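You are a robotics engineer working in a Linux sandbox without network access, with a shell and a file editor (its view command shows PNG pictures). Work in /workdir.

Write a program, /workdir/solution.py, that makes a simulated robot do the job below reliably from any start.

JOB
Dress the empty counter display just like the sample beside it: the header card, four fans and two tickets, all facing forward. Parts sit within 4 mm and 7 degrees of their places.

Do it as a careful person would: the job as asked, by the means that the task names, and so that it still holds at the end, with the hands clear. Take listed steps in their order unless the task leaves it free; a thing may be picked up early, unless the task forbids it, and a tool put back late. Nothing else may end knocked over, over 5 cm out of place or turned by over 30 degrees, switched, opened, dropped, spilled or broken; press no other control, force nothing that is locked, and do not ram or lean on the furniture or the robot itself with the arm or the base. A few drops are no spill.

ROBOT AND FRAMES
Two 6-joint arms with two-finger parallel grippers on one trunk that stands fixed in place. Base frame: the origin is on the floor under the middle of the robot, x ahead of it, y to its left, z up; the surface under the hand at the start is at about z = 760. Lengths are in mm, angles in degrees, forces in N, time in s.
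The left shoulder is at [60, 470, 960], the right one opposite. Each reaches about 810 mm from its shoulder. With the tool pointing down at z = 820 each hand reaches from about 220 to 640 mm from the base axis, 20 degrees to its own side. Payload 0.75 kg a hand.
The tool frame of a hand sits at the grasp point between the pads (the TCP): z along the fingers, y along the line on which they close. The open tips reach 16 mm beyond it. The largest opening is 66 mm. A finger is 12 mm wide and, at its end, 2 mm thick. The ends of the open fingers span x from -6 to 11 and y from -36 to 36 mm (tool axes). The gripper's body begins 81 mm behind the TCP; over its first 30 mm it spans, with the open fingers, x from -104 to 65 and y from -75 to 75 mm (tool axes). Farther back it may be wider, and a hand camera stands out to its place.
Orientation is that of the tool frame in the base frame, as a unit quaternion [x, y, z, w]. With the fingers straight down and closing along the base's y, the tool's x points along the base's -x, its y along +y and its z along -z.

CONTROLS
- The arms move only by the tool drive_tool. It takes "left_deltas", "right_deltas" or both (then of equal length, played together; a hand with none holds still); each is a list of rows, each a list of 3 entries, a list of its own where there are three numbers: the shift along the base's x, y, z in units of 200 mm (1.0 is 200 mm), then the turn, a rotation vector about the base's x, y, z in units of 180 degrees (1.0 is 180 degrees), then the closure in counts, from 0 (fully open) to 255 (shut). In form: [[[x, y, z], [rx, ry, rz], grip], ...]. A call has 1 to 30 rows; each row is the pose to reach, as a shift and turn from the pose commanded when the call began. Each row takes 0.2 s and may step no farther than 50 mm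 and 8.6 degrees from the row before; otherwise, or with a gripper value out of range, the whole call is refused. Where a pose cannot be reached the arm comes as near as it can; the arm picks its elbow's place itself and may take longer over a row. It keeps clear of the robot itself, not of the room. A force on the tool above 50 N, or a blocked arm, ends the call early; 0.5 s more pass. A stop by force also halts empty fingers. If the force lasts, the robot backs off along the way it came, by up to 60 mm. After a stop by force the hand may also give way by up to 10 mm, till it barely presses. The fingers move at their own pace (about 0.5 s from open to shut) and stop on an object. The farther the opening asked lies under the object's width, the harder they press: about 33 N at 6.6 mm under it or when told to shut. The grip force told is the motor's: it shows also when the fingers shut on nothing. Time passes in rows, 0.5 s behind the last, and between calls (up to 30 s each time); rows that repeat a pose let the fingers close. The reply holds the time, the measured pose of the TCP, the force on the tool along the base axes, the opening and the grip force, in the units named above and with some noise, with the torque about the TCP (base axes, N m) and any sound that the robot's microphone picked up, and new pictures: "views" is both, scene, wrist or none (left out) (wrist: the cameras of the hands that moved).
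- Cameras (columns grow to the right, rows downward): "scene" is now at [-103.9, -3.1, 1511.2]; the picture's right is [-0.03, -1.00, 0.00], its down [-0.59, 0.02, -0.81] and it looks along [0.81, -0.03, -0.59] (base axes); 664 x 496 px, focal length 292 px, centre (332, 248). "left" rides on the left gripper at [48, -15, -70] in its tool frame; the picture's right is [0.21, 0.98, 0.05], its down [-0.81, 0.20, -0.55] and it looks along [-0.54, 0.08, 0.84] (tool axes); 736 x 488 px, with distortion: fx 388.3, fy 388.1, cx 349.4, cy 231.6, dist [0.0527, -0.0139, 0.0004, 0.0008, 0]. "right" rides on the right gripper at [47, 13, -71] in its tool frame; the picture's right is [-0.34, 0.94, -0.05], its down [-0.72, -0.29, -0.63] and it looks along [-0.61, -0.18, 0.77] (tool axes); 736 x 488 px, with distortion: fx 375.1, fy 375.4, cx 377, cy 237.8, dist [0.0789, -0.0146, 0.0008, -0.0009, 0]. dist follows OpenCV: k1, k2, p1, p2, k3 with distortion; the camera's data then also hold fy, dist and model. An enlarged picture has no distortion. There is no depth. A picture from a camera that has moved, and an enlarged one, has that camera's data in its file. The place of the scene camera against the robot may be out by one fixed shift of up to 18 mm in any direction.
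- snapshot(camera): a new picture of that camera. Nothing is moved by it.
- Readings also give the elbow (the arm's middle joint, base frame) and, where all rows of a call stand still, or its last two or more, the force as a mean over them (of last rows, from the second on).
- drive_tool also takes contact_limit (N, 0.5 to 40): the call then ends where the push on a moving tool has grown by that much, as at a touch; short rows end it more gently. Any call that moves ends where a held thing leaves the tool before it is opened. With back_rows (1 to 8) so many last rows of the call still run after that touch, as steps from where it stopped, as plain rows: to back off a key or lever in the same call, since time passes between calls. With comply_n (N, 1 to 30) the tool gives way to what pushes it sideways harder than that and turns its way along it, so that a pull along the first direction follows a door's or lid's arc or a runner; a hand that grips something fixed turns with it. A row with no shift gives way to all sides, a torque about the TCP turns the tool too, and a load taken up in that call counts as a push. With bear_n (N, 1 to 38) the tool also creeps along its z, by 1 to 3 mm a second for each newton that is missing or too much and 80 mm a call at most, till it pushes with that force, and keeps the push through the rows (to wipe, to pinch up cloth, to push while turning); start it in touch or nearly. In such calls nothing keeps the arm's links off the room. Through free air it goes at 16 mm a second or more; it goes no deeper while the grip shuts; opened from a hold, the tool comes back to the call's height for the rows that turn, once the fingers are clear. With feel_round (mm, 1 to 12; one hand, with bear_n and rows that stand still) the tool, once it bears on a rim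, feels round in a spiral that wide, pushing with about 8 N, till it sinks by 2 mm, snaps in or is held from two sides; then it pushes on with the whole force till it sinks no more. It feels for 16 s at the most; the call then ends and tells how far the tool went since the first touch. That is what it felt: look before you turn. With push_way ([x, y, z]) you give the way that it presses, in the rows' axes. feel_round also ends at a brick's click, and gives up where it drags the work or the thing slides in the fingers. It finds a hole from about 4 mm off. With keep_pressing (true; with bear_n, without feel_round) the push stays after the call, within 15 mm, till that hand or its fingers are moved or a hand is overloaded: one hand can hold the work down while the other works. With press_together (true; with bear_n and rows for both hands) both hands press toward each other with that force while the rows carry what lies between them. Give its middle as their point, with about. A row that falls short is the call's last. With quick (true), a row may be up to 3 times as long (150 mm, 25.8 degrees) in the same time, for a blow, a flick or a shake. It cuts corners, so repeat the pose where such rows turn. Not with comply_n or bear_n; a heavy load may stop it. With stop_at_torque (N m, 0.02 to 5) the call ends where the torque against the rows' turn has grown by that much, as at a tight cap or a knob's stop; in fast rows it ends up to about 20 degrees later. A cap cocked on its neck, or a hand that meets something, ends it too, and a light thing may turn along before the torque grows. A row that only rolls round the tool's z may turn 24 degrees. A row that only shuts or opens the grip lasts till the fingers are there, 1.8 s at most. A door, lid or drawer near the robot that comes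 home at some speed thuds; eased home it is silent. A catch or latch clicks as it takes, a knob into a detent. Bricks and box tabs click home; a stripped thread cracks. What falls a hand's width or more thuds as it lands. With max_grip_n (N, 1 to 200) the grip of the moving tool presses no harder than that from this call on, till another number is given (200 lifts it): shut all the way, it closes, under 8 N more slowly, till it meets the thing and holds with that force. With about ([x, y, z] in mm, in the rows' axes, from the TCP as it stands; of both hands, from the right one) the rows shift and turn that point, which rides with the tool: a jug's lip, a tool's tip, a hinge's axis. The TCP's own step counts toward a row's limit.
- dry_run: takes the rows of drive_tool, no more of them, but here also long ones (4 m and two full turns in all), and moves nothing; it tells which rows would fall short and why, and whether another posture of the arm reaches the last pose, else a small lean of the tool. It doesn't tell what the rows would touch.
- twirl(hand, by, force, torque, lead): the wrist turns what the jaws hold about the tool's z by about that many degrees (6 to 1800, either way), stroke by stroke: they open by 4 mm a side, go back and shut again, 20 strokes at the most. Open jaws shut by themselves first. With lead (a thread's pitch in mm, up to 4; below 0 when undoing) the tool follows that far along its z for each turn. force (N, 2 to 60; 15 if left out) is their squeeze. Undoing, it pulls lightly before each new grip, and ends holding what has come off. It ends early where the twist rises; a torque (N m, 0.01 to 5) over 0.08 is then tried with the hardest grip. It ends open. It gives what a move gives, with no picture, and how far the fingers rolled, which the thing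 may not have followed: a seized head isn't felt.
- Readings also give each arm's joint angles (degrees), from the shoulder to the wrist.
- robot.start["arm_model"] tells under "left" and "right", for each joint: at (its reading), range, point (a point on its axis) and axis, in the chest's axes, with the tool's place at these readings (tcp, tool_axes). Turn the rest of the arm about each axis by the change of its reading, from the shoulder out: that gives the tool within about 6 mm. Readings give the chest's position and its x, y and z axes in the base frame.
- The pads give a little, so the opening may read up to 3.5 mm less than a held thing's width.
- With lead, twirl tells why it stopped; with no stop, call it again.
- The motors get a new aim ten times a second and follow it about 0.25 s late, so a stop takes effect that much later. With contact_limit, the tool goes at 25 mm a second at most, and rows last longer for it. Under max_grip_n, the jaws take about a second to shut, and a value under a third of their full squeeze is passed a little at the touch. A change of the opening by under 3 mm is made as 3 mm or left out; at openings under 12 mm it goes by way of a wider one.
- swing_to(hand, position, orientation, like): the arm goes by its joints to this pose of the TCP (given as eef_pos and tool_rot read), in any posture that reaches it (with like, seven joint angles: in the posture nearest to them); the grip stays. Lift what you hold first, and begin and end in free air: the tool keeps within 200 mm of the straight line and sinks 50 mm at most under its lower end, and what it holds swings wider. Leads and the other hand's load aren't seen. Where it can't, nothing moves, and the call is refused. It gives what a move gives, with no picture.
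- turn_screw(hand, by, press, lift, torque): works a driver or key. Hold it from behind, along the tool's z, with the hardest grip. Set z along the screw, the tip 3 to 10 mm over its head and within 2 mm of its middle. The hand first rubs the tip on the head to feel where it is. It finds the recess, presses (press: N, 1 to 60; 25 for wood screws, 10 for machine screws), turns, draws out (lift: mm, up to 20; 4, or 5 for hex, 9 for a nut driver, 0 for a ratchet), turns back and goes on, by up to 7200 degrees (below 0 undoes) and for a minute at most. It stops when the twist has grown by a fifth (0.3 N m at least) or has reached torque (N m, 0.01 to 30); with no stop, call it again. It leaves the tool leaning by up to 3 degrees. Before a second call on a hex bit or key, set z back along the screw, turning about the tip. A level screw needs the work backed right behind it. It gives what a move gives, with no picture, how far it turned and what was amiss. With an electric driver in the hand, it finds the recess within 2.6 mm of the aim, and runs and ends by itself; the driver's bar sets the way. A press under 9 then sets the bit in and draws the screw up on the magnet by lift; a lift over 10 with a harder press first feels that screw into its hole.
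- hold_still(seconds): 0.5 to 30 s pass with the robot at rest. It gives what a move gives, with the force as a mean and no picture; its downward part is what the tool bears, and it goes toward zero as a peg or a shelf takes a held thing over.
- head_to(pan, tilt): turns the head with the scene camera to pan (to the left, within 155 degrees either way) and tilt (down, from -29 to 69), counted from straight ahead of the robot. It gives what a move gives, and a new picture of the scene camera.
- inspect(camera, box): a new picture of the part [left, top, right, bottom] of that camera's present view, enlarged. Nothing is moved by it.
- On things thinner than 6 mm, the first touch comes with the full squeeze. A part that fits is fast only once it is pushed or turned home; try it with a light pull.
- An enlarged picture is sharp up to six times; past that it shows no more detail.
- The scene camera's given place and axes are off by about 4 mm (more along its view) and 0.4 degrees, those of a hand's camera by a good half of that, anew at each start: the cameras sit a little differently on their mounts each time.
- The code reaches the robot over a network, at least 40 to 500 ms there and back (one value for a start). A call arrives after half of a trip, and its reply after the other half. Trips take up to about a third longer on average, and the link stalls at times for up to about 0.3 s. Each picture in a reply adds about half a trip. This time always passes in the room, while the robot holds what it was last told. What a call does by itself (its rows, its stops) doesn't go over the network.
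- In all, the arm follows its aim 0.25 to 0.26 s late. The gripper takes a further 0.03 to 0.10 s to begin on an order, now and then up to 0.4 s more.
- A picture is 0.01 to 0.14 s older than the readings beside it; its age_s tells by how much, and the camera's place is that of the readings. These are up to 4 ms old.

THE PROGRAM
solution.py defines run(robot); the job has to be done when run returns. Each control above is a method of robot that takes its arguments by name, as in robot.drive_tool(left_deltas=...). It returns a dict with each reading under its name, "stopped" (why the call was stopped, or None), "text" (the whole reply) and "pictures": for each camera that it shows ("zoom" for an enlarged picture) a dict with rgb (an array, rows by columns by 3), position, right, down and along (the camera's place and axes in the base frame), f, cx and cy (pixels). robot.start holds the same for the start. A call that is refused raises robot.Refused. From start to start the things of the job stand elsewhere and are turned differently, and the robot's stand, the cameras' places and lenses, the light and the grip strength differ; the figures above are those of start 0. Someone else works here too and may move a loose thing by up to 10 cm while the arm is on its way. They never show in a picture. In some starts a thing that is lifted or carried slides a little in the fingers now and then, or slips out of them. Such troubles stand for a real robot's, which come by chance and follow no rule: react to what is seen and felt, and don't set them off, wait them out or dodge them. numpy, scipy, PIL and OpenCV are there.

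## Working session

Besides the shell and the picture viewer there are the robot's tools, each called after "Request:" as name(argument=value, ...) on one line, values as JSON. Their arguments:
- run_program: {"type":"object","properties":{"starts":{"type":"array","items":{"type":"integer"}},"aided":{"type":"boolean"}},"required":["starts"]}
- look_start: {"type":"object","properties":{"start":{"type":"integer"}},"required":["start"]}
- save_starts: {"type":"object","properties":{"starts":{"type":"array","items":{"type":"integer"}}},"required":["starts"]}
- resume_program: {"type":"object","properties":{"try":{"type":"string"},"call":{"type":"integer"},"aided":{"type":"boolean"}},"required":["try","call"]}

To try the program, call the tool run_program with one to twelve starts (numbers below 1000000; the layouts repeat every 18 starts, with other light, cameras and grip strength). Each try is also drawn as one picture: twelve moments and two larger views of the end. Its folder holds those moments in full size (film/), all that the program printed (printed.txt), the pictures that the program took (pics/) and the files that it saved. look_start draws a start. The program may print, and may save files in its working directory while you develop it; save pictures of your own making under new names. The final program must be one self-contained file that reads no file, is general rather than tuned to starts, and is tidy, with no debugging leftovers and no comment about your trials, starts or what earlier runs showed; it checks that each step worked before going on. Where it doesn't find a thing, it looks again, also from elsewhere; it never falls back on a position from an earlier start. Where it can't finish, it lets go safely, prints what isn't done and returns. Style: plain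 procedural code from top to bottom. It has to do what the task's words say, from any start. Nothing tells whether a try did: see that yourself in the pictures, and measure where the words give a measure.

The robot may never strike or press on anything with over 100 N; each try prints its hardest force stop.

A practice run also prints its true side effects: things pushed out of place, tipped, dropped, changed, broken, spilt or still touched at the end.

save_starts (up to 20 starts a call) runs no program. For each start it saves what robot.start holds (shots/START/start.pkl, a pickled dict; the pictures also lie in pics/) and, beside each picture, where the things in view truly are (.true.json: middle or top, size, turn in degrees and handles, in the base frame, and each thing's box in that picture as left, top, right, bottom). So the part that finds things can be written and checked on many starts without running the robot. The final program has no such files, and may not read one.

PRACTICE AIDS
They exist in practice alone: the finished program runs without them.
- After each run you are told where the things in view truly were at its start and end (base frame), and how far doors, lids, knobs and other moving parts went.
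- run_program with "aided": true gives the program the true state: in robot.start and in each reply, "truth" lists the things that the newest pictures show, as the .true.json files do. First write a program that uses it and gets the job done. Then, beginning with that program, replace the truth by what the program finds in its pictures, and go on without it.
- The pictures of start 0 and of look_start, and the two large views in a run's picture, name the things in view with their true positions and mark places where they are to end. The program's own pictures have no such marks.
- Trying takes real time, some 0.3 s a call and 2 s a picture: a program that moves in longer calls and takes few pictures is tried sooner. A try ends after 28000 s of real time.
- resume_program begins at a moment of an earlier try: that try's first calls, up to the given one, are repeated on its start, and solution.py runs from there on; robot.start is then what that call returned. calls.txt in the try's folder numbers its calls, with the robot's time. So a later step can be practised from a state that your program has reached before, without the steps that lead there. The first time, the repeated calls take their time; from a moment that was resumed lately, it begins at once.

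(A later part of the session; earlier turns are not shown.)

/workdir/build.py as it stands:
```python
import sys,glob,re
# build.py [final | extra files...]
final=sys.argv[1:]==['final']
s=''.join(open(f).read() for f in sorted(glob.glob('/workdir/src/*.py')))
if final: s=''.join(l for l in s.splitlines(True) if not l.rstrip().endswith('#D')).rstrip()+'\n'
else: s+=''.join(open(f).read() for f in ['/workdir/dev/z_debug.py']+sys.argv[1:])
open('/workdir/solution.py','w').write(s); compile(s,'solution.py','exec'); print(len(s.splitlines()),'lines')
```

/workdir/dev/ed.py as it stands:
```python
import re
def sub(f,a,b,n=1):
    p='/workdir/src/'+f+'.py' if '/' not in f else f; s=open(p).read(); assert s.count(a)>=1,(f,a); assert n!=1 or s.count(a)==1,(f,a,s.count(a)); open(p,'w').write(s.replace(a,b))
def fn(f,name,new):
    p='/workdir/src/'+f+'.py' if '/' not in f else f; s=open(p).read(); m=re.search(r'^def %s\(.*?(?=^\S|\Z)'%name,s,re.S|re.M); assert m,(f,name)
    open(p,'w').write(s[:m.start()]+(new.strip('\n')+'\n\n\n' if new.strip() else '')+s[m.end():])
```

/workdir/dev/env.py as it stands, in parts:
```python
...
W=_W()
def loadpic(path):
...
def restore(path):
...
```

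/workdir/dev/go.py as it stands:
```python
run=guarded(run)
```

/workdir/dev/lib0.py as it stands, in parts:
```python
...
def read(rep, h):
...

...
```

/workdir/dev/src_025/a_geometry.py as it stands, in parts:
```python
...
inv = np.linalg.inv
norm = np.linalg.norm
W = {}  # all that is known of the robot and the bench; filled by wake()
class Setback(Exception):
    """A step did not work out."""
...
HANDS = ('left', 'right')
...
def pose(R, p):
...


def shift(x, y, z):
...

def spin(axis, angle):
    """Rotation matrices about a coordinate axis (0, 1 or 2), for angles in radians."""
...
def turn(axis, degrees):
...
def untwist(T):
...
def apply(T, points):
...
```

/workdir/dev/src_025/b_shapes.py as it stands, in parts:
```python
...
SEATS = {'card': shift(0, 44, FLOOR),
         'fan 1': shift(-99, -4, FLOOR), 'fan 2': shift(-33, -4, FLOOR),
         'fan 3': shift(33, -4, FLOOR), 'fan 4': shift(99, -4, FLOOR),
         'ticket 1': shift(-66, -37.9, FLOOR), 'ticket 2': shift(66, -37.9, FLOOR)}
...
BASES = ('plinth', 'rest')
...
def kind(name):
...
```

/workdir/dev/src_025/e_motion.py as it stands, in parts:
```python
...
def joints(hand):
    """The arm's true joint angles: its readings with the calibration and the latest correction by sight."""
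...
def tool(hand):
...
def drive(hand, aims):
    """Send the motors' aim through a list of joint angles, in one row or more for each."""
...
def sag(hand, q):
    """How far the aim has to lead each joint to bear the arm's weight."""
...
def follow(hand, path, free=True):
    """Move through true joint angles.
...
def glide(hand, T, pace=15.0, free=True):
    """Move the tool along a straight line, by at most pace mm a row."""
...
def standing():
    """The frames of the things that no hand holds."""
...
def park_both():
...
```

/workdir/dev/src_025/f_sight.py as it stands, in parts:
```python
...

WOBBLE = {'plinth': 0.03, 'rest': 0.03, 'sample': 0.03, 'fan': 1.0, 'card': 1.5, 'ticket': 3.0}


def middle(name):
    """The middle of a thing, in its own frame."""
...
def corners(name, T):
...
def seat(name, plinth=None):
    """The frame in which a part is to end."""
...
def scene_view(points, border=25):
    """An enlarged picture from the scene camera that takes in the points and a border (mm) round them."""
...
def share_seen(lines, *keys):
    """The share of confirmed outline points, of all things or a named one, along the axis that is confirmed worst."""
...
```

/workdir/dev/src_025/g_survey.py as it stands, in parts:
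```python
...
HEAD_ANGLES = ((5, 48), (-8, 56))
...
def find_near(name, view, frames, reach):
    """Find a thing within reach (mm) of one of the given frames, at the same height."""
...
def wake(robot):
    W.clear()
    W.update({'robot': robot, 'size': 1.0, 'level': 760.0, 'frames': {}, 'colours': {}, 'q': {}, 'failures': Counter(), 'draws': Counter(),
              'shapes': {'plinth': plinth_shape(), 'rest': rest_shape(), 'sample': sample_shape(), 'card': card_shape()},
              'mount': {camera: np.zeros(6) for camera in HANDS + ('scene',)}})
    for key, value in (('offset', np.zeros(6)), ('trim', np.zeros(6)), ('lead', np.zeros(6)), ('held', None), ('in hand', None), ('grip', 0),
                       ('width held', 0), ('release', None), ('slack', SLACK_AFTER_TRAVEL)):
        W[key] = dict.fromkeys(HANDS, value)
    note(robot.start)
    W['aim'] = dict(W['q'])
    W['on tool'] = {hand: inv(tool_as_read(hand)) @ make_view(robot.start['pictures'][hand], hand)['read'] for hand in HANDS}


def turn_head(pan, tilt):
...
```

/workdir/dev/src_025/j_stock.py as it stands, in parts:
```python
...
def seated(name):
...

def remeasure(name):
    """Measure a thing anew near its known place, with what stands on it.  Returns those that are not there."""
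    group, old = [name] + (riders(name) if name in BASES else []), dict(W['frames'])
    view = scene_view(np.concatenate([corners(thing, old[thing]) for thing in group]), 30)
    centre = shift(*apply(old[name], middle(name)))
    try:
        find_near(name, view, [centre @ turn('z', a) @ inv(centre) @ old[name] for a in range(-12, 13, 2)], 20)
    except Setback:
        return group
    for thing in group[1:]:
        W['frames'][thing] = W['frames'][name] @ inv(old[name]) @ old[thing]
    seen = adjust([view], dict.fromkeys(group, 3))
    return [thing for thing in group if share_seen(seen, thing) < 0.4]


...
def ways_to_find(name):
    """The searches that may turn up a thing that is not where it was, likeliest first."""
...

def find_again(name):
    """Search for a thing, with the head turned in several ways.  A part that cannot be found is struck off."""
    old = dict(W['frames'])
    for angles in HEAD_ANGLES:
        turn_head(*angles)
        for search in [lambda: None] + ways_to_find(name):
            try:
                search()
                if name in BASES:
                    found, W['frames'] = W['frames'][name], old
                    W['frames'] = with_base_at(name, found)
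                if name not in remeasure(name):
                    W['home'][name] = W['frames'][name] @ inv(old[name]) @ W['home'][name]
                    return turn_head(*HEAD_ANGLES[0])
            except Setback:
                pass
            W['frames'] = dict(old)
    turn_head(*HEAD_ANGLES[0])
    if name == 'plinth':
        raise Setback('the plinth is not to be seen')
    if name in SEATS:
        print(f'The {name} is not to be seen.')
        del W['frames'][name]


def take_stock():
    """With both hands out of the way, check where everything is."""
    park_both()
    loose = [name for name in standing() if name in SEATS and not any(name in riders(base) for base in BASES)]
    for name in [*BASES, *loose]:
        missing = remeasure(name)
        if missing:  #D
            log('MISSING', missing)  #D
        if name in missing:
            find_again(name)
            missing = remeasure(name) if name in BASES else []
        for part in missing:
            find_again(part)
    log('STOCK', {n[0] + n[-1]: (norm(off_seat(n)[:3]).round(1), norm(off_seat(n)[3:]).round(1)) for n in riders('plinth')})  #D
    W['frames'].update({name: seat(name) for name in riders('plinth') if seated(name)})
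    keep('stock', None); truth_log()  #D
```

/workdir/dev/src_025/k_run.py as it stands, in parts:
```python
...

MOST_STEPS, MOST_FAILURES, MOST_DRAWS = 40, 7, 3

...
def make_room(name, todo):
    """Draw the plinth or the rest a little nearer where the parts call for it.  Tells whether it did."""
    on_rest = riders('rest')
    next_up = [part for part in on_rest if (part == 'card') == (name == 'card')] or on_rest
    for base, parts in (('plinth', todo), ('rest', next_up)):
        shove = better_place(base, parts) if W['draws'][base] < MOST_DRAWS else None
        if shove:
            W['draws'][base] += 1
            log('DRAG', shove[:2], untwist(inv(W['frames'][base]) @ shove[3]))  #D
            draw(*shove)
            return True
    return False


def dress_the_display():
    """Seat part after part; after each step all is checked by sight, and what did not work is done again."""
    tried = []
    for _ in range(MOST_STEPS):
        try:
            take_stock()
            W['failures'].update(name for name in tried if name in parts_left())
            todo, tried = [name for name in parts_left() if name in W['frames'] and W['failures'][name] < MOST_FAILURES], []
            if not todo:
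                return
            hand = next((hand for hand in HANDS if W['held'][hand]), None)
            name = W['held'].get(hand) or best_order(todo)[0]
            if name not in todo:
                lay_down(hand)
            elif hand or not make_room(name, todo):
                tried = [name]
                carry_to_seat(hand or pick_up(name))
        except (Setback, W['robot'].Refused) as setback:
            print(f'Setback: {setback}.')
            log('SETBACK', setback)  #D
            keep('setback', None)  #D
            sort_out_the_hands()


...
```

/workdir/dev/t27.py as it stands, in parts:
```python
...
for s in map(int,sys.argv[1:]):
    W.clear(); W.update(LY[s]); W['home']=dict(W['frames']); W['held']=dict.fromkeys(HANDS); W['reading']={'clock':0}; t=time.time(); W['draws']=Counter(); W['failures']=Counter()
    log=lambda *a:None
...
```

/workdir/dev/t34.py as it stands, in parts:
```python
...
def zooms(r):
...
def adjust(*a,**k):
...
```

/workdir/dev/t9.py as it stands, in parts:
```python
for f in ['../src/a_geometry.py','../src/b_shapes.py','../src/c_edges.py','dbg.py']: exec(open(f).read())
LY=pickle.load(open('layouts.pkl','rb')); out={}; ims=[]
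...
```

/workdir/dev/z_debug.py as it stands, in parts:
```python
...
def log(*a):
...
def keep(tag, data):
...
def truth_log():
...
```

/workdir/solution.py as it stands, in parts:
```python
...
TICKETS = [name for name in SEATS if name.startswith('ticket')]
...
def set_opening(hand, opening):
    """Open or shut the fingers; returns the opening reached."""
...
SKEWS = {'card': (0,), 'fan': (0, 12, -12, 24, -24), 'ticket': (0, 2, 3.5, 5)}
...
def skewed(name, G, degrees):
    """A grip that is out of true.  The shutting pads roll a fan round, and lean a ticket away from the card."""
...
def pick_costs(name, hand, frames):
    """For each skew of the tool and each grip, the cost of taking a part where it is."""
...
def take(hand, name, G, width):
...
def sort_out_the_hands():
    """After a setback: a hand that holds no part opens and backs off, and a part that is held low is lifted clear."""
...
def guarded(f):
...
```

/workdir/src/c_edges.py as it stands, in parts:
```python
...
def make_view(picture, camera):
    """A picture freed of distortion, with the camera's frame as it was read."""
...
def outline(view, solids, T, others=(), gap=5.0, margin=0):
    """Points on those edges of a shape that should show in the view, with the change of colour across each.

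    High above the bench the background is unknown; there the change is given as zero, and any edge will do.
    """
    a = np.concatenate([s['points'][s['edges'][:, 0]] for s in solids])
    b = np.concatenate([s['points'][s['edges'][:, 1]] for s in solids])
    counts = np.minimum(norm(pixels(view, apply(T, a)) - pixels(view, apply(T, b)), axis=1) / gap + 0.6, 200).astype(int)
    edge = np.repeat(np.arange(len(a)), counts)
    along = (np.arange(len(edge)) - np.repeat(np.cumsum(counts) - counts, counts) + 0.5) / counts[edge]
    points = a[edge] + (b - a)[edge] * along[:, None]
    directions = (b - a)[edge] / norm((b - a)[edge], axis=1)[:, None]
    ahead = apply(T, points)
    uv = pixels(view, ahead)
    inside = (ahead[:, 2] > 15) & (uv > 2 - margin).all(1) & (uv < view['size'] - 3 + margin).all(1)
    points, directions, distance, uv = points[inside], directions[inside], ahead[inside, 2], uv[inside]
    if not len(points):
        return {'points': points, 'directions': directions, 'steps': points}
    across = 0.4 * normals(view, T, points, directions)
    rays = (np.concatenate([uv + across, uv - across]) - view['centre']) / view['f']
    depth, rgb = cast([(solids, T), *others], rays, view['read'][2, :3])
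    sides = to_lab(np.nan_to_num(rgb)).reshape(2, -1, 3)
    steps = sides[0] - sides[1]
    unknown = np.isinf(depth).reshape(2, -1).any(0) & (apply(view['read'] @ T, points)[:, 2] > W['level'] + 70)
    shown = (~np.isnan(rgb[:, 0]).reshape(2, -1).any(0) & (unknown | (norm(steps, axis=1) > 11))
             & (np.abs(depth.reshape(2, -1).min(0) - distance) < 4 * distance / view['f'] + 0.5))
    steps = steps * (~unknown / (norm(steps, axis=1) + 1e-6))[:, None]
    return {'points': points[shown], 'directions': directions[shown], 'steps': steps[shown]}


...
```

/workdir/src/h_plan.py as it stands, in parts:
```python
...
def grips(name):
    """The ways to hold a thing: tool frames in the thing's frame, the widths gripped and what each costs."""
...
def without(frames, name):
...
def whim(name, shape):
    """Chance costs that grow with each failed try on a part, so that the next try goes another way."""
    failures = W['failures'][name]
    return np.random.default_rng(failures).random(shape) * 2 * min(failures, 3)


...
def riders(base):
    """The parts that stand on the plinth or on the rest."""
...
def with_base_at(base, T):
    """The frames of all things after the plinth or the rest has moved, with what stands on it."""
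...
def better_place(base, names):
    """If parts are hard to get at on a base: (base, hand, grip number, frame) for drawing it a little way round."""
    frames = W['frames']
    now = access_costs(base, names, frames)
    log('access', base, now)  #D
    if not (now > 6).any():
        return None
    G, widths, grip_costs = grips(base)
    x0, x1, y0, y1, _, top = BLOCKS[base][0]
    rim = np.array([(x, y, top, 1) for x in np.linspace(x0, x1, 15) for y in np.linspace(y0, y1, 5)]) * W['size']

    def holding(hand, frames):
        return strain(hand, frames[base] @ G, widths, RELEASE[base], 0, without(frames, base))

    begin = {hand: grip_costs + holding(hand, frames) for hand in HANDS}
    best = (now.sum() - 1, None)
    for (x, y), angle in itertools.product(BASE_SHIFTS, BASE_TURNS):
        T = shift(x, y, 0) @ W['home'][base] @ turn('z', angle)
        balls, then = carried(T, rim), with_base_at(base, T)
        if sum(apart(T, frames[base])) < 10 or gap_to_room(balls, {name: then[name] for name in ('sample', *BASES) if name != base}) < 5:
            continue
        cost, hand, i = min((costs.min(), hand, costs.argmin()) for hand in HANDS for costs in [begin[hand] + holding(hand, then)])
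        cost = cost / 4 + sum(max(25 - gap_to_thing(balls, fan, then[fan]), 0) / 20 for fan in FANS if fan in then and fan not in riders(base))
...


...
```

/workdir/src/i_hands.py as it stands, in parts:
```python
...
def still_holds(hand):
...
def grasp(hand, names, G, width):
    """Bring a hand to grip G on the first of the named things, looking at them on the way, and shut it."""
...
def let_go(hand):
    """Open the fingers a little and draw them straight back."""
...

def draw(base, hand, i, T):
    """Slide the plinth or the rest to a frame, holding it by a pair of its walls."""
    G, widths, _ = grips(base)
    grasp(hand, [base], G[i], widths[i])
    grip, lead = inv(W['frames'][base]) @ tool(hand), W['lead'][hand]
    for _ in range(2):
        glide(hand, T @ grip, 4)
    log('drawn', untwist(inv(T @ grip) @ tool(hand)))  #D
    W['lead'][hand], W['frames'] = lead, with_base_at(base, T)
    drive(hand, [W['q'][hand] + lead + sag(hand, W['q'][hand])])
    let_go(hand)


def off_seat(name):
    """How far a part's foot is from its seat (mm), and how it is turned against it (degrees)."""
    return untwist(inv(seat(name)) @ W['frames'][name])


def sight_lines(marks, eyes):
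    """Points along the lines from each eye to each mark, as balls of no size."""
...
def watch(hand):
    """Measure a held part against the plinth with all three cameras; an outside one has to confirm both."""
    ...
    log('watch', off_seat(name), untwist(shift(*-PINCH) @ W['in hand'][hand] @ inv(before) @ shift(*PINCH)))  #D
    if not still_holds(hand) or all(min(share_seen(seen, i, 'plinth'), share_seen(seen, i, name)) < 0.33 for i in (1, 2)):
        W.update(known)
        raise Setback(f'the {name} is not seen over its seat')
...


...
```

```bash
cd /workdir/dev && export OMP_NUM_THREADS=1 OPENBLAS_NUM_THREADS=1 && cat t34.py; du -sh ../runs; df -h /workdir | tail -1; head -5 ../runs/026_start147/calls.txt | cut -c1-200; grep -n inspect ../runs/026_start147/calls.txt | tail -4 | cut -c1-200
```

```text
exec(open('env.py').read())
cv2.setNumThreads(1)
log=lambda *a:None; keep=log; snapshot_fit=log
def zooms(r):
    ts=[float(l.split()[1]) for l in open(r+'/calls.txt') if l.strip().endswith('inspect')]
    return list(zip(ts,sorted(glob.glob(r+'/pics/*_zoom.png'),key=lambda p:int(p.split('/')[-1].split('_')[0]))))
_adj=adjust
def adjust(*a,**k):
    global LAST; LAST=_adj(*a,**k); return LAST
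def fmt(): return ' '.join('%s %.0f/%.0f'%(n[0]+n[-1],100*np.concatenate([l['confirmed'] for (i,m),l in LAST.items() if m==n]).mean(),100*share_seen(LAST,n)) for n in dict.fromkeys(n for _,n in LAST))
if __name__=='__main__':
  for r in sys.argv[1:]:
    r='../runs/'+r; Z=zooms(r); print(r)
    for f in sorted(glob.glob(r+'/k*_stock.pkl'))[::2]:
        restore(f); pics=iter([p for t,p in Z if t>W['reading']['clock']]); o=f[-13:-10]
        scene_view=lambda *a:make_view(loadpic(next(pics)),'scene')
        for name in [*BASES]+[n for n in standing() if n in FANS and n not in riders('plinth')]:
            remeasure(name); o+=' '+fmt()
        print(o,flush=True)
13G	../runs
/dev/vda        252G   15G   67G  18% /
1 1.8 s drive_tool
2 7.1 s drive_tool
3 8.2 s swing_to
4 9.8 s drive_tool
5 14.2 s drive_tool
550:550 1125.7 s inspect
559:559 1148.6 s inspect
560:560 1149.6 s inspect
561:561 1150.3 s inspect
```

```bash
cd /workdir/dev && export OMP_NUM_THREADS=1 OPENBLAS_NUM_THREADS=1 && cat > t49.py <<'EOF'
exec(open('t34.py').read().split("if __name__")[0])
import collections
src=open('../src/c_edges.py').read()
old="np.isinf(depth).reshape(2, -1).any(0) & (apply(view['read'] @ T, points)[:, 2] > W['level'] + 70)"
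assert old in src
V={'old':old,'new':"(depth.reshape(2, -1).max(0) > distance + 20) & (apply(view['read'] @ T, points)[:, 2] > W['level'] + 70)"}
exec(src.replace(old,V[sys.argv[1]]))
S=collections.defaultdict(list)
for r in sorted(glob.glob('../runs/02[56]_start*')):
    if '158' in r: continue
    Z=zooms(r)
    for f in sorted(glob.glob(r+'/k*_stock.pkl'))[-3::2]:
        restore(f); p=[p for t,p in Z if t>W['reading']['clock']][0]; v=make_view(loadpic(p),'scene'); g=['plinth']+riders('plinth'); fr=dict(W['frames'])
        seen=adjust([v],dict.fromkeys(g,3))
        for n in g: S[kind(n)].append(share_seen(seen,n))
        for n in g[1:]: S['off '+kind(n)].append(-norm(off_seat(n)[:3]))
        for n in SEATS:
            if n not in g:
                W['frames']=dict(fr); W['frames'][n]=seat(n); W['held']=dict.fromkeys(HANDS); S['absent '+kind(n)].append(-share_seen(adjust([v],{n:3}),n))
for k in sorted(S): print(sys.argv[1],k,len(S[k]),np.sort(S[k])[:7],np.median(S[k]).round(2))
EOF
python3 t49.py old & python3 t49.py new > /tmp/n.txt; wait; cat /tmp/n.txt
```

```text
old absent card 5 [-0.13 -0.12 -0.12 -0.09 -0.08] -0.12
old absent fan 19 [-0.1  -0.09 -0.08 -0.07 -0.07 -0.06 -0.06] -0.05
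old card 19 [0.   0.84 0.84 0.89 0.98 0.98 0.99] 0.99
old fan 77 [0.   0.   0.   0.   0.37 0.4  0.41] 0.75
old off card 19 [-1.95 -1.5  -1.36 -1.22 -1.21 -1.21 -1.15] -0.8
old off fan 77 [-1.98 -1.96 -1.82 -1.71 -1.65 -1.58 -1.52] -0.87
old off ticket 48 [-1.26 -1.26 -0.99 -0.96 -0.92 -0.89 -0.82] -0.47
old plinth 24 [0.   0.71 0.71 0.75 0.75 0.78 0.8 ] 0.82
old ticket 48 [0.   0.   0.59 0.59 0.62 0.63 0.63] 0.9
new absent card 5 [-0.13 -0.12 -0.12 -0.09 -0.08] -0.12
new absent fan 19 [-0.15 -0.13 -0.11 -0.09 -0.08 -0.08 -0.08] -0.06
new card 19 [0.   0.84 0.84 0.89 0.98 0.98 0.99] 0.99
new fan 77 [0.   0.   0.   0.   0.63 0.65 0.68] 0.83
new off card 19 [-1.95 -1.5  -1.36 -1.22 -1.21 -1.21 -1.15] -0.8
new off fan 77 [-2.15 -1.99 -1.96 -1.89 -1.74 -1.61 -1.6 ] -1.09
new off ticket 48 [-1.26 -1.26 -0.99 -0.97 -0.89 -0.89 -0.82] -0.47
new plinth 24 [0.   0.7  0.71 0.74 0.76 0.78 0.8 ] 0.82
new ticket 48 [0.   0.   0.59 0.59 0.62 0.63 0.63] 0.9
```

```bash
cd /workdir/dev && export OMP_NUM_THREADS=1 OPENBLAS_NUM_THREADS=1 && python3 - <<'EOF'
exec(open('/workdir/dev/ed.py').read())
sub('c_edges',"np.isinf(depth).reshape(2, -1).any(0) & (apply","(depth.reshape(2, -1).max(0) > distance + 20) & (apply")
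EOF
cat > t50.py <<'EOF'
exec(open('t34.py').read().split("if __name__")[0])
for r in sys.argv[1:]:
    best=[];pl=[]
    for f in sorted(glob.glob('../runs/'+r+'/k*_watch.pkl'))[:24]:
        hand,own,other,scene=d=restore(f); it=iter([own,other]); hand_view=lambda h:next(it); scene_view=lambda *a:scene
        n=W['held'][hand]
        try: watch(hand)
        except Setback as e: pass
        best.append(max(min(share_seen(LAST,i,n),share_seen(LAST,i,'plinth')) for i in (1,2))); pl.append(max(share_seen(LAST,i,'plinth') for i in (1,2)))
    print(r,len(best),np.sort(best)[:4],'plinth',np.sort(pl)[[0,1,2,-2,-1]],flush=True)
EOF
echo 024_start113 025_start124 025_start125 025_start137 026_start147 026_start158 | xargs -P 3 -n 1 python3 t50.py
```

```text
025_start124 21 [0.6  0.64 0.64 0.68] plinth [0.77 0.78 0.79 0.96 0.97]
024_start113 24 [0.62 0.67 0.67 0.71] plinth [0.77 0.78 0.79 0.95 0.95]
025_start125 24 [0.66 0.7  0.71 0.73] plinth [0.79 0.8  0.8  0.94 0.94]
025_start137 24 [0.17 0.52 0.54 0.57] plinth [0.82 0.83 0.83 0.94 0.94]
026_start147 24 [0.66 0.66 0.69 0.69] plinth [0.87 0.88 0.88 0.98 0.98]
026_start158 24 [0.39 0.39 0.39 0.4 ] plinth [0.39 0.39 0.39 0.64 0.68]
```

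```bash
cd /workdir/dev && export OMP_NUM_THREADS=1 OPENBLAS_NUM_THREADS=1 && python3 t41.py 025_start137; cat t42.py; ../dev/sb 025_start137 3 1 | cut -c1-170 | head
```

```text
   k022 card tr [ 0.  0. -2.] ch [ 0.05 -0.07 -1.12] 0.98(116)/0.00 0.93(852)/0.70 0.97(994)/0.90
   k067 fan 3 tr [-0.  0.  0.] ch [-0.42  0.37 -0.37] 0.48(400)/0.00 0.54(146)/0.66 0.00(0)/0.86
   k068 fan 3 tr [-0. -0. -0.] ch [-0.29  0.19 -0.2 ] 0.47(392)/0.00 0.17(192)/0.63 0.11(8)/0.85
   k074 fan 3 tr [-0. -0. -0.] ch [ 0.25 -0.3   0.39] 0.49(413)/0.00 0.52(235)/0.60 0.00(6)/0.87
025_start137 29 [0.17 0.52 0.54 0.57] t 0.9
exec(open('env.py').read())
ims=[]
for f in sys.argv[1:]:
    hand,own,other,scene=d=restore('../runs/'+f+'_watch.pkl'); it=iter([own,other]); hand_view=lambda h:next(it); scene_view=lambda *a:scene
    try: watch(hand)
    except Setback as e: pass
    ims.append(np.hstack([i[:488] for i in DBG['ims']]))
cv2.imwrite('../pics/m.png',cv2.resize(np.vstack(ims)[:,:,::-1],None,fx=.9,fy=.9,interpolation=cv2.INTER_AREA))
 445 #68 watch [7.31 -20.11 59.04 -0.27 -0.16 -0.77] [-0.31 0.19 0.28 -0.11 -0.28 0.32]
 449 #68 fit r/f3 0.49(406) l/ph 0.75(891) l/f3 0.49(191) s/ph 0.92(615) s/f3 0.00(8) | f3 0.36 ph 0.71
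 449 #69 watch [0.45 2.94 33.74 0.53 -0.57 0.1 ] [-0.74 -0.47 0.51 0.16 -0.5 -0.45]
 449 #69 SETBACK the fan 3 is not seen over its seat
 469 #69 fit | ph 0.88 cd 0.98 t1 0.88 t2 1.00
```

```bash
cd /workdir/dev && export OMP_NUM_THREADS=1 OPENBLAS_NUM_THREADS=1 && python3 t42.py 025_start137/k068 | tail -3; python3 - <<'EOF'
import cv2
im=cv2.imread('/workdir/pics/m.png'); cv2.imwrite('/workdir/pics/m.png',im[:,660:])
EOF
```

```text
   1    1  449 #0   track [0. 0. 0.] 64 [-0. -0. -0.]
   1    2  449 #0   fit r/f3 0.56(392) l/ph 0.75(894) l/f3 0.44(192) s/ph 0.92(615) s/f3 0.12(8) | f3 0.39 ph 0.71
   1    2  449 #1 watch [-0.43  1.97 33.3   0.22 -0.29  0.1 ] [-0.29 -0.23  0.19  0.1  -0.2  -0.19]
```

View /workdir/pics/m.png

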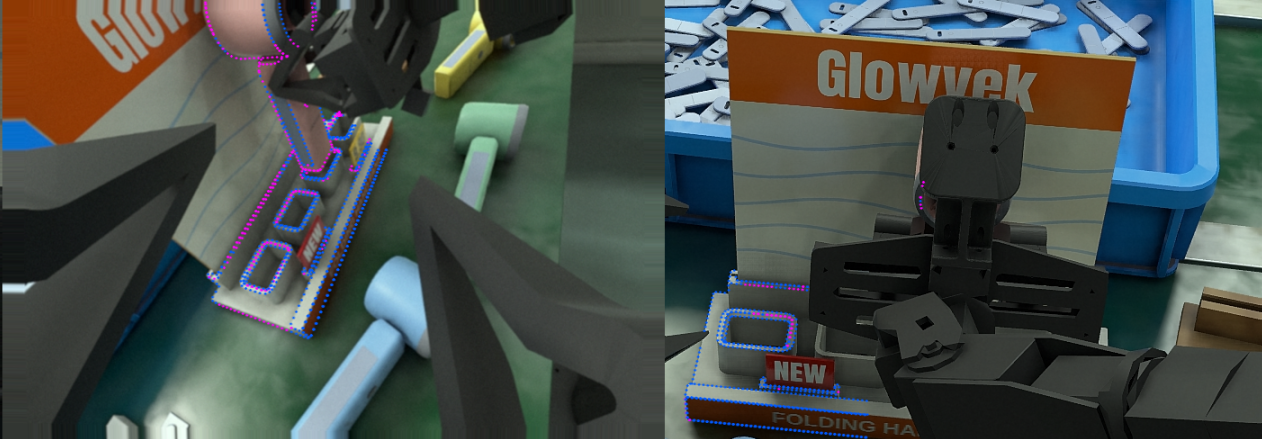

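```bash
cd /workdir/dev && export OMP_NUM_THREADS=1 OPENBLAS_NUM_THREADS=1 && python3 - <<'EOF'
exec(open('/workdir/dev/ed.py').read())
sub('f_sight',"""'ticket': 3.0}
""","""'ticket': 3.0}
SURE_SHARE = {'plinth': 0.62, 'rest': 0.5, 'fan': 0.5, 'card': 0.6, 'ticket': 0.5}
""")
fn('j_stock','remeasure','''def remeasure(name):
    """Measure a thing anew near its known place, with what stands on it.  Tells how sure each is: from 1 on, it is there."""
    group, old = [name] + (riders(name) if name in BASES else []), dict(W['frames'])
    view = scene_view(np.concatenate([corners(thing, old[thing]) for thing in group]), 30)
    centre = shift(*apply(old[name], middle(name)))
    try:
        find_near(name, view, [centre @ turn('z', a) @ inv(centre) @ old[name] for a in range(-12, 13, 2)], 20)
    except Setback:
        return dict.fromkeys(group, 0.0)
    for thing in group[1:]:
        W['frames'][thing] = W['frames'][name] @ inv(old[name]) @ old[thing]
    seen = adjust([view], dict.fromkeys(group, 3))
    return {thing: share_seen(seen, thing) / SURE_SHARE[kind(thing)] for thing in group}
''')
fn('j_stock','find_again','''def find_again(name):
    """Search for a thing, with the head turned in several ways.  A part that cannot be found is struck off for now."""
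    old, usual, best = dict(W['frames']), W['head'], (0.7, None)
    searches = ways_to_find(name) + ([lambda: None] if name in old else [])
    for angles, search in itertools.product(sorted(HEAD_ANGLES, key=lambda angles: angles != usual), searches):
        turn_head(*angles)
        with suppress(Setback):
            search()
            if name in BASES:
                found, W['frames'] = W['frames'][name], old
                W['frames'] = with_base_at(name, found)
            best = max(best, (remeasure(name)[name], W['frames']), key=lambda b: b[0])
        W['frames'] = dict(old)
        if best[0] >= 1:
            break
    turn_head(*usual)
    W['frames'] = best[1] or (old if name in BASES else without(old, name))
    if name in BASES:
        W['home'][name] = W['frames'][name] @ inv(old[name]) @ W['home'][name]
    if name == 'plinth' and not best[1]:
        raise Setback('the plinth is not to be seen')
''')
fn('j_stock','take_stock','''def take_stock():
    """With both hands out of the way, check where everything is."""
    park_both()
    lost = [name for name in SEATS if name not in W['frames']]
    loose = [name for name in standing() if name in SEATS and not any(name in riders(base) for base in BASES)]
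    for name in [*BASES, *loose]:
        old, sureness = dict(W['frames']), remeasure(name)
        if min(sureness.values()) < 1:  #D
            log('MISSING', [n for n in sureness if sureness[n] < 1])  #D
        if sureness[name] < 1:
            W['frames'] = old
            find_again(name)
            sureness = remeasure(name) if name in BASES else {}
        lost += [part for part in sureness if part != name and sureness[part] < 1]
    for part in lost:
        find_again(part)
    log('STOCK', {n[0] + n[-1]: (norm(off_seat(n)[:3]).round(1), norm(off_seat(n)[3:]).round(1)) for n in riders('plinth')})  #D
    W['frames'].update({name: seat(name) for name in riders('plinth') if seated(name)})
    keep('stock', None); truth_log()  #D
''')
sub('i_hands',"""    if not still_holds(hand) or all(min(share_seen(seen, i, 'plinth'), share_seen(seen, i, name)) < 0.33 for i in (1, 2)):
""","""    shares = np.array([[share_seen(seen, i, thing) for thing in ('plinth', name)] for i in (1, 2)])
    if not still_holds(hand) or shares.min(1).max() < 0.33 or shares[:, 0].max() < SURE_SHARE['plinth']:
""")
fn('i_hands','draw','''def draw(base, hand, i, T):
    """Slide the plinth or the rest to a frame, holding it by a pair of its walls.  The soft arm has to aim beyond."""
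    G, widths, _ = grips(base)
    grasp(hand, [base], G[i], widths[i])
    W['draws'][base] += 1
    grip = inv(W['frames'][base]) @ tool(hand)
    aim = T @ grip
    for _ in range(5):
        glide(hand, aim, 4, free=False)
        missing = T @ grip @ inv(tool(hand))
        x, y, _ = (T @ grip - tool(hand))[:3, 3]
        log('drawn', untwist(inv(T @ grip) @ tool(hand)))  #D
        if np.hypot(x, y) < 2.5 and abs(untwist(missing)[5]) < 1:
            break
        aim = pose(spin(2, np.radians(untwist(missing)[5])) @ aim[:3, :3], aim[:3, 3] + np.clip([x, y, 0], -8, 8))
    W['frames'] = with_base_at(base, T)
    follow(hand, [joints(hand)], free=False)
    let_go(hand)
''')
sub('k_run',"""            W['draws'][base] += 1
""","")
EOF
grep -n "def follow" -A16 ../src/e_motion.py | head -20
```

```text
61:def follow(hand, path, free=True):
62-    """Move through true joint angles.
63-
64-    A joint only moves once its aim leads it by enough to beat friction and weight.  In free air, that lead is
65-    corrected by where the joint comes to rest.
66-    """
67-    wanted, aims = np.array([joints(hand), *path]) - W['offset'][hand] - W['trim'][hand], []
68-    for before, after in zip(wanted, wanted[1:]):
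69-        lead = W['lead'][hand] + np.where(after > before, PLAY, -PLAY)
70-        if not aims:
71-            aims.append(before + lead + sag(hand, before))
72-        aims.append(after + lead + sag(hand, after))
73-    drive(hand, aims + aims[-1:])
74-    trace(hand, wanted)  #D
75-    missed = np.clip(wanted[-1] - W['q'][hand], -0.02, 0.02) * free
76-    W['lead'][hand] = np.clip(W['lead'][hand] + [0.6, 0.85, 0.6, 0.5, 0.5, 0.5] * missed, -0.035, 0.035)
77-
--
79:def follow_frames(hand, frames, free=True):
80-    """Move the tool through frames that lie close together."""
```

```bash
cd /workdir/dev && export OMP_NUM_THREADS=1 OPENBLAS_NUM_THREADS=1 && python3 - <<'EOF'
exec(open('/workdir/dev/ed.py').read())
fn('i_hands','draw','''def draw(base, hand, i, T):
    """Slide the plinth or the rest to a frame, holding it by a pair of its walls.  The soft arm has to aim beyond."""
    G, widths, _ = grips(base)
    grasp(hand, [base], G[i], widths[i])
    aim = goal = T @ inv(W['frames'][base]) @ tool(hand)
    for _ in range(5):
        glide(hand, aim, 4, free=False)
        (x, y), angle = (goal - tool(hand))[:2, 3], untwist(goal @ inv(tool(hand)))[5]
        log('drawn', untwist(inv(goal) @ tool(hand)))  #D
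        if np.hypot(x, y) < 2.5 and abs(angle) < 1:
            break
        aim = pose(spin(2, np.radians(angle)) @ aim[:3, :3], aim[:3, 3] + np.clip([x, y, 0], -8, 8))
    W['frames'] = with_base_at(base, T)
    drive(hand, [W['q'][hand] + W['lead'][hand] + sag(hand, W['q'][hand])])
    let_go(hand)
''')
sub('k_run',"""if W['draws'][base] < MOST_DRAWS else None
        if shove:
""","""if W['tries'][base] < MOST_TRIES else None
        if shove:
            W['tries'][base] += 1
""")
sub('k_run',"MOST_STEPS, MOST_FAILURES, MOST_DRAWS = 40, 7, 3","MOST_STEPS, MOST_TRIES = 45, 7")
sub('k_run',"< MOST_FAILURES","< MOST_TRIES")
sub('g_survey',"'failures': Counter(), 'draws': Counter(),","'failures': Counter(),")
sub('h_plan',"if not (now > 6).any():","if not (now > 6 + 2 * W['tries'][base]).any():")
sub('h_plan',"begin = {hand: grip_costs + holding(hand, frames) for hand in HANDS}","begin = {hand: grip_costs + holding(hand, frames) + whim(base, len(G)) for hand in HANDS}")
sub('h_plan','''    """Chance costs that grow with each failed try on a part, so that the next try goes another way."""
    failures = W['failures'][name]
    return np.random.default_rng(failures).random(shape) * 2 * min(failures, 3)''','''    """Chance costs that grow with each try on a thing, so that the next one goes another way."""
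    tries = W['tries'][name]
    return np.random.default_rng(tries).random(shape) * 2 * min(tries, 3)''')
EOF
sed -i "s/'failures'/'tries'/g" ../src/*.py env.py t27.py; grep -n "tries'\]" ../src/*.py; cd ..; python3 build.py dev/go.py
```

```text
../src/h_plan.py:112:    tries = W['tries'][name]
../src/h_plan.py:177:    if not (now > 6 + 2 * W['tries'][base]).any():
../src/i_hands.py:177:    name, watcher, random = W['held'][hand], OTHER[hand], np.random.default_rng(W['tries'].total())
../src/k_run.py:45:        shove = better_place(base, parts) if W['tries'][base] < MOST_TRIES else None
../src/k_run.py:47:            W['tries'][base] += 1
../src/k_run.py:60:            W['tries'].update(name for name in tried if name in parts_left())
../src/k_run.py:61:            todo, tried = [name for name in parts_left() if name in W['frames'] and W['tries'][name] < MOST_TRIES], []
1967 lines
```

Request:
run_program(starts=[144,158,162,176,166,171])

```text
start 144: the program ran to its end; ended at 1129 s after 582 calls; force stops 0; side effects: none; picture: runs/027_start144/film.png
truly, at the start (base frame, mm): display plinth middle [644.0, 132.0, 778.0], turned -88.0 degrees; header card middle [630.0, -177.0, 877.0], turned -91.0 degrees; display fan middle [530.0, 187.0, 783.0], turned -97.0 degrees; display fan middle [413.0, -165.0, 783.0], turned -107.0 degrees; display fan middle [608.0, 431.0, 783.0], turned -73.0 degrees; display fan middle [436.0, 25.0, 783.0], turned -98.0 degrees; shelf ticket middle [557.0, -222.0, 788.0], turned -91.0 degrees; shelf ticket middle [559.0, -130.0, 788.0], turned -91.0 degrees; card rest middle [593.0, -177.0, 775.0], turned -91.0 degrees
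truly, at the end (base frame, mm): display plinth middle [608.0, 112.0, 778.0], turned -106.0 degrees; header card middle [648.0, 102.0, 879.0], turned -106.0 degrees; display fan middle [630.0, 201.0, 851.0], turned -108.0 degrees; display fan middle [613.0, 143.0, 851.0], turned -107.0 degrees; display fan middle [596.0, 84.0, 851.0], turned -104.0 degrees; display fan middle [579.0, 25.0, 851.0], turned -107.0 degrees; shelf ticket middle [592.0, 181.0, 790.0], turned -106.0 degrees; shelf ticket middle [558.0, 63.0, 790.0], turned -106.0 degrees
truly, parts that move: carton flap turns from 0 (shut) to 150 (open) degrees: 125 at the start, 125 to 125 on the way, 125 at the end; carton flap turns from 0 (shut) to 150 (open) degrees: 125 at the start, 125 to 125 on the way, 125 at the end; carton flap turns from 0 (shut) to 150 (open) degrees: 125 at the start, 125 to 125 on the way, 125 at the end; carton flap turns from 0 (shut) to 150 (open) degrees: 125 at the start, 125 to 125 on the way, 125 at the end
The display is dressed.

start 158: the program ran to its end; ended at 1066 s after 565 calls; force stops 0; side effects: none; picture: runs/027_start158/film.png
truly, at the start (base frame, mm): display plinth middle [631.0, 103.0, 780.0], turned -115.0 degrees; header card middle [643.0, -271.0, 883.0], turned -88.0 degrees; display fan middle [474.0, -10.0, 785.0], turned -95.0 degrees; display fan middle [478.0, 204.0, 785.0], turned 70.0 degrees; display fan middle [598.0, 426.0, 785.0], turned -91.0 degrees; display fan middle [448.0, -265.0, 785.0], turned 93.0 degrees; shelf ticket middle [570.0, -322.0, 791.0], turned -88.0 degrees; shelf ticket middle [566.0, -226.0, 791.0], turned -88.0 degrees; card rest middle [604.0, -273.0, 777.0], turned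 -88.0 degrees
truly, at the end (base frame, mm): display plinth middle [594.0, 79.0, 780.0], turned -104.0 degrees; header card middle [638.0, 68.0, 885.0], turned -104.0 degrees; display fan middle [613.0, 173.0, 856.0], turned -105.0 degrees; display fan middle [598.0, 111.0, 856.0], turned -106.0 degrees; display fan middle [583.0, 50.0, 856.0], turned -104.0 degrees; display fan middle [567.0, -12.0, 856.0], turned -103.0 degrees; shelf ticket middle [574.0, 150.0, 793.0], turned -104.0 degrees; shelf ticket middle [544.0, 28.0, 793.0], turned -104.0 degrees
truly, parts that move: carton flap turns from 0 (shut) to 150 (open) degrees: 125 at the start, 125 to 125 on the way, 125 at the end; carton flap turns from 0 (shut) to 150 (open) degrees: 125 at the start, 125 to 125 on the way, 125 at the end; carton flap turns from 0 (shut) to 150 (open) degrees: 125 at the start, 125 to 125 on the way, 125 at the end; carton flap turns from 0 (shut) to 150 (open) degrees: 125 at the start, 125 to 125 on the way, 125 at the end
Setback: the fan 1 is not where it was.
The display is dressed.

start 162: the program ran to its end; ended at 980 s after 564 calls; force stops 0; side effects: none; picture: runs/027_start162/film.png
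truly, at the start (base frame, mm): display plinth middle [644.0, 132.0, 778.0], turned -88.0 degrees; header card middle [630.0, -177.0, 877.0], turned -91.0 degrees; display fan middle [530.0, 187.0, 783.0], turned -97.0 degrees; display fan middle [413.0, -165.0, 783.0], turned -107.0 degrees; display fan middle [608.0, 431.0, 783.0], turned -73.0 degrees; display fan middle [436.0, 25.0, 783.0], turned -98.0 degrees; shelf ticket middle [557.0, -222.0, 788.0], turned -91.0 degrees; shelf ticket middle [559.0, -130.0, 788.0], turned -91.0 degrees; card rest middle [593.0, -177.0, 775.0], turned -91.0 degrees
truly, at the end (base frame, mm): display plinth middle [605.0, 150.0, 778.0], turned -83.0 degrees; header card middle [645.0, 156.0, 879.0], turned -83.0 degrees; display fan middle [591.0, 241.0, 851.0], turned -85.0 degrees; display fan middle [599.0, 180.0, 851.0], turned -83.0 degrees; display fan middle [606.0, 119.0, 851.0], turned -81.0 degrees; display fan middle [613.0, 59.0, 851.0], turned -83.0 degrees; shelf ticket middle [563.0, 206.0, 790.0], turned -83.0 degrees; shelf ticket middle [578.0, 86.0, 790.0], turned -83.0 degrees
truly, parts that move: carton flap turns from 0 (shut) to 150 (open) degrees: 125 at the start, 125 to 125 on the way, 125 at the end; carton flap turns from 0 (shut) to 150 (open) degrees: 125 at the start, 125 to 125 on the way, 125 at the end; carton flap turns from 0 (shut) to 150 (open) degrees: 125 at the start, 125 to 125 on the way, 125 at the end; carton flap turns from 0 (shut) to 150 (open) degrees: 125 at the start, 125 to 125 on the way, 125 at the end
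The display is dressed.

start 176: the program ran to its end; ended at 968 s after 523 calls; force stops 0; side effects: none; picture: runs/027_start176/film.png
truly, at the start (base frame, mm): display plinth middle [631.0, 103.0, 780.0], turned -115.0 degrees; header card middle [643.0, -271.0, 883.0], turned -88.0 degrees; display fan middle [474.0, -10.0, 785.0], turned -95.0 degrees; display fan middle [478.0, 204.0, 785.0], turned 70.0 degrees; display fan middle [598.0, 426.0, 785.0], turned -91.0 degrees; display fan middle [448.0, -265.0, 785.0], turned 93.0 degrees; shelf ticket middle [570.0, -322.0, 791.0], turned -88.0 degrees; shelf ticket middle [566.0, -226.0, 791.0], turned -88.0 degrees; card rest middle [604.0, -273.0, 777.0], turned -88.0 degrees
truly, at the end (base frame, mm): display plinth middle [594.0, 82.0, 780.0], turned -103.0 degrees; header card middle [638.0, 71.0, 885.0], turned -103.0 degrees; display fan middle [611.0, 175.0, 856.0], turned -104.0 degrees; display fan middle [598.0, 114.0, 856.0], turned -105.0 degrees; display fan middle [584.0, 53.0, 856.0], turned -103.0 degrees; display fan middle [569.0, -10.0, 856.0], turned -102.0 degrees; shelf ticket middle [573.0, 151.0, 793.0], turned -103.0 degrees; shelf ticket middle [544.0, 29.0, 793.0], turned -103.0 degrees
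truly, parts that move: carton flap turns from 0 (shut) to 150 (open) degrees: 125 at the start, 125 to 125 on the way, 125 at the end; carton flap turns from 0 (shut) to 150 (open) degrees: 125 at the start, 125 to 125 on the way, 125 at the end; carton flap turns from 0 (shut) to 150 (open) degrees: 125 at the start, 125 to 125 on the way, 125 at the end; carton flap turns from 0 (shut) to 150 (open) degrees: 125 at the start, 125 to 125 on the way, 125 at the end
The display is dressed.

start 166: the program ran to its end; ended at 1029 s after 545 calls; force stops 0; side effects: none; picture: runs/027_start166/film.png
truly, at the start (base frame, mm): display plinth middle [544.0, -18.0, 778.0], turned -85.0 degrees; header card middle [628.0, -272.0, 880.0], turned -67.0 degrees; display fan middle [339.0, 333.0, 783.0], turned 72.0 degrees; display fan middle [432.0, -67.0, 783.0], turned -84.0 degrees; display fan middle [417.0, 128.0, 783.0], turned -94.0 degrees; display fan middle [427.0, -281.0, 783.0], turned 128.0 degrees; shelf ticket middle [578.0, -344.0, 788.0], turned -67.0 degrees; shelf ticket middle [541.0, -257.0, 788.0], turned -67.0 degrees; card rest middle [592.0, -287.0, 775.0], turned -67.0 degrees; carton flap middle [400.0, 530.0, 978.0], turned to 125.0 degrees (shut 0.0, open 150.0)
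truly, at the end (base frame, mm): display plinth middle [545.0, -19.0, 778.0], turned -86.0 degrees; header card middle [587.0, -16.0, 882.0], turned -85.0 degrees; display fan middle [535.0, 74.0, 853.0], turned -86.0 degrees; display fan middle [539.0, 12.0, 853.0], turned -86.0 degrees; display fan middle [544.0, -50.0, 853.0], turned -85.0 degrees; display fan middle [549.0, -114.0, 853.0], turned -85.0 degrees; shelf ticket middle [504.0, 40.0, 790.0], turned -86.0 degrees; shelf ticket middle [514.0, -84.0, 790.0], turned -85.0 degrees; carton flap middle [400.0, 530.0, 978.0], turned to 125.0 degrees (shut 0.0, open 150.0); carton flap middle [427.0, 675.0, 978.0], turned to 125.0 degrees (shut 0.0, open 150.0); carton flap middle [410.0, 774.0, 978.0], turned to 125.0 degrees (shut 0.0, open 150.0); fan carton middle [446.0, 555.0, 854.0], turned 119.0 degrees; fan carton middle [473.0, 699.0, 854.0], turned 118.0 degrees
truly, parts that move: carton flap turns from 0 (shut) to 150 (open) degrees: 125 at the start, 125 to 125 on the way, 125 at the end; carton flap turns from 0 (shut) to 150 (open) degrees: 125 at the start, 125 to 125 on the way, 125 at the end; carton flap turns from 0 (shut) to 150 (open) degrees: 125 at the start, 125 to 125 on the way, 125 at the end; carton flap turns from 0 (shut) to 150 (open) degrees: 125 at the start, 125 to 125 on the way, 125 at the end
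The display is dressed.

start 171: the program ran to its end; ended at 990 s after 572 calls; force stops 0; side effects: none; picture: runs/027_start171/film.png
truly, at the start (base frame, mm): display plinth middle [612.0, -38.0, 790.0], turned -90.0 degrees; header card middle [667.0, -331.0, 905.0], turned -90.0 degrees; display fan middle [468.0, 79.0, 796.0], turned 84.0 degrees; display fan middle [488.0, -147.0, 796.0], turned -86.0 degrees; display fan middle [498.0, 283.0, 796.0], turned -94.0 degrees; display fan middle [501.0, -367.0, 796.0], turned 104.0 degrees; shelf ticket middle [584.0, -384.0, 802.0], turned -90.0 degrees; shelf ticket middle [584.0, -278.0, 802.0], turned -90.0 degrees; carton flap middle [665.0, 493.0, 988.0], turned to 125.0 degrees (shut 0.0, open 150.0); card rest middle [624.0, -331.0, 787.0], turned -90.0 degrees
truly, at the end (base frame, mm): display plinth middle [574.0, -38.0, 790.0], turned -79.0 degrees; header card middle [618.0, -29.0, 907.0], turned -79.0 degrees; display fan middle [552.0, 64.0, 874.0], turned -79.0 degrees; display fan middle [564.0, -4.0, 874.0], turned -81.0 degrees; display fan middle [577.0, -74.0, 874.0], turned -80.0 degrees; display fan middle [589.0, -143.0, 874.0], turned -79.0 degrees; shelf ticket middle [522.0, 23.0, 804.0], turned -80.0 degrees; shelf ticket middle [548.0, -114.0, 804.0], turned -79.0 degrees
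truly, parts that move: carton flap turns from 0 (shut) to 150 (open) degrees: 125 at the start, 125 to 125 on the way, 125 at the end; carton flap turns from 0 (shut) to 150 (open) degrees: 125 at the start, 125 to 125 on the way, 125 at the end; carton flap turns from 0 (shut) to 150 (open) degrees: 125 at the start, 125 to 125 on the way, 125 at the end; carton flap turns from 0 (shut) to 150 (open) degrees: 125 at the start, 125 to 125 on the way, 125 at the end
The display is dressed.
```

```bash
cd /workdir && cp solution.py dev/sol_027.py && cat > dev/drop1.py <<'EOF'
def dress_the_display():
    import json
    rng = np.random.default_rng(int(W['level'] * 1000))
    take_stock()
    for name in TICKETS + ['card']:
        try:
            costs = [(pick_costs(name, h, W['frames']) + grips(name)[2], h) for h in HANDS]
            c, hand = min(costs, key=lambda c: c[0].min()); k, i = np.unravel_index(c.argmin(), c.shape)
            G, widths, _ = grips(name)
            take(hand, name, skewed(name, G[i], SKEWS[kind(name)][k]), widths[i])
            if name == 'ticket 2': glide(hand, shift(-rng.uniform(0, 15), rng.uniform(0, 15), rng.uniform(0, 30)) @ tool(hand))
            W['held'][hand] = None; set_opening(hand, 6); set_opening(hand, 6)
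            let_go(hand); del W['frames'][name]; park_both()
        except Setback as e: log('SETBACK', e); sort_out_the_hands(); park_both()
        if name != 'ticket 1':
            v = scene_view(corners('rest', W['frames']['rest']), 70 if name != 'card' else 200); keep('fallen', v); cv2.imwrite('fallen_%s.png' % name[0], v['rgb'][:, :, ::-1]); truth_log()
run = guarded(run)
EOF
python3 build.py dev/drop1.py
```

```text
1983 lines
```

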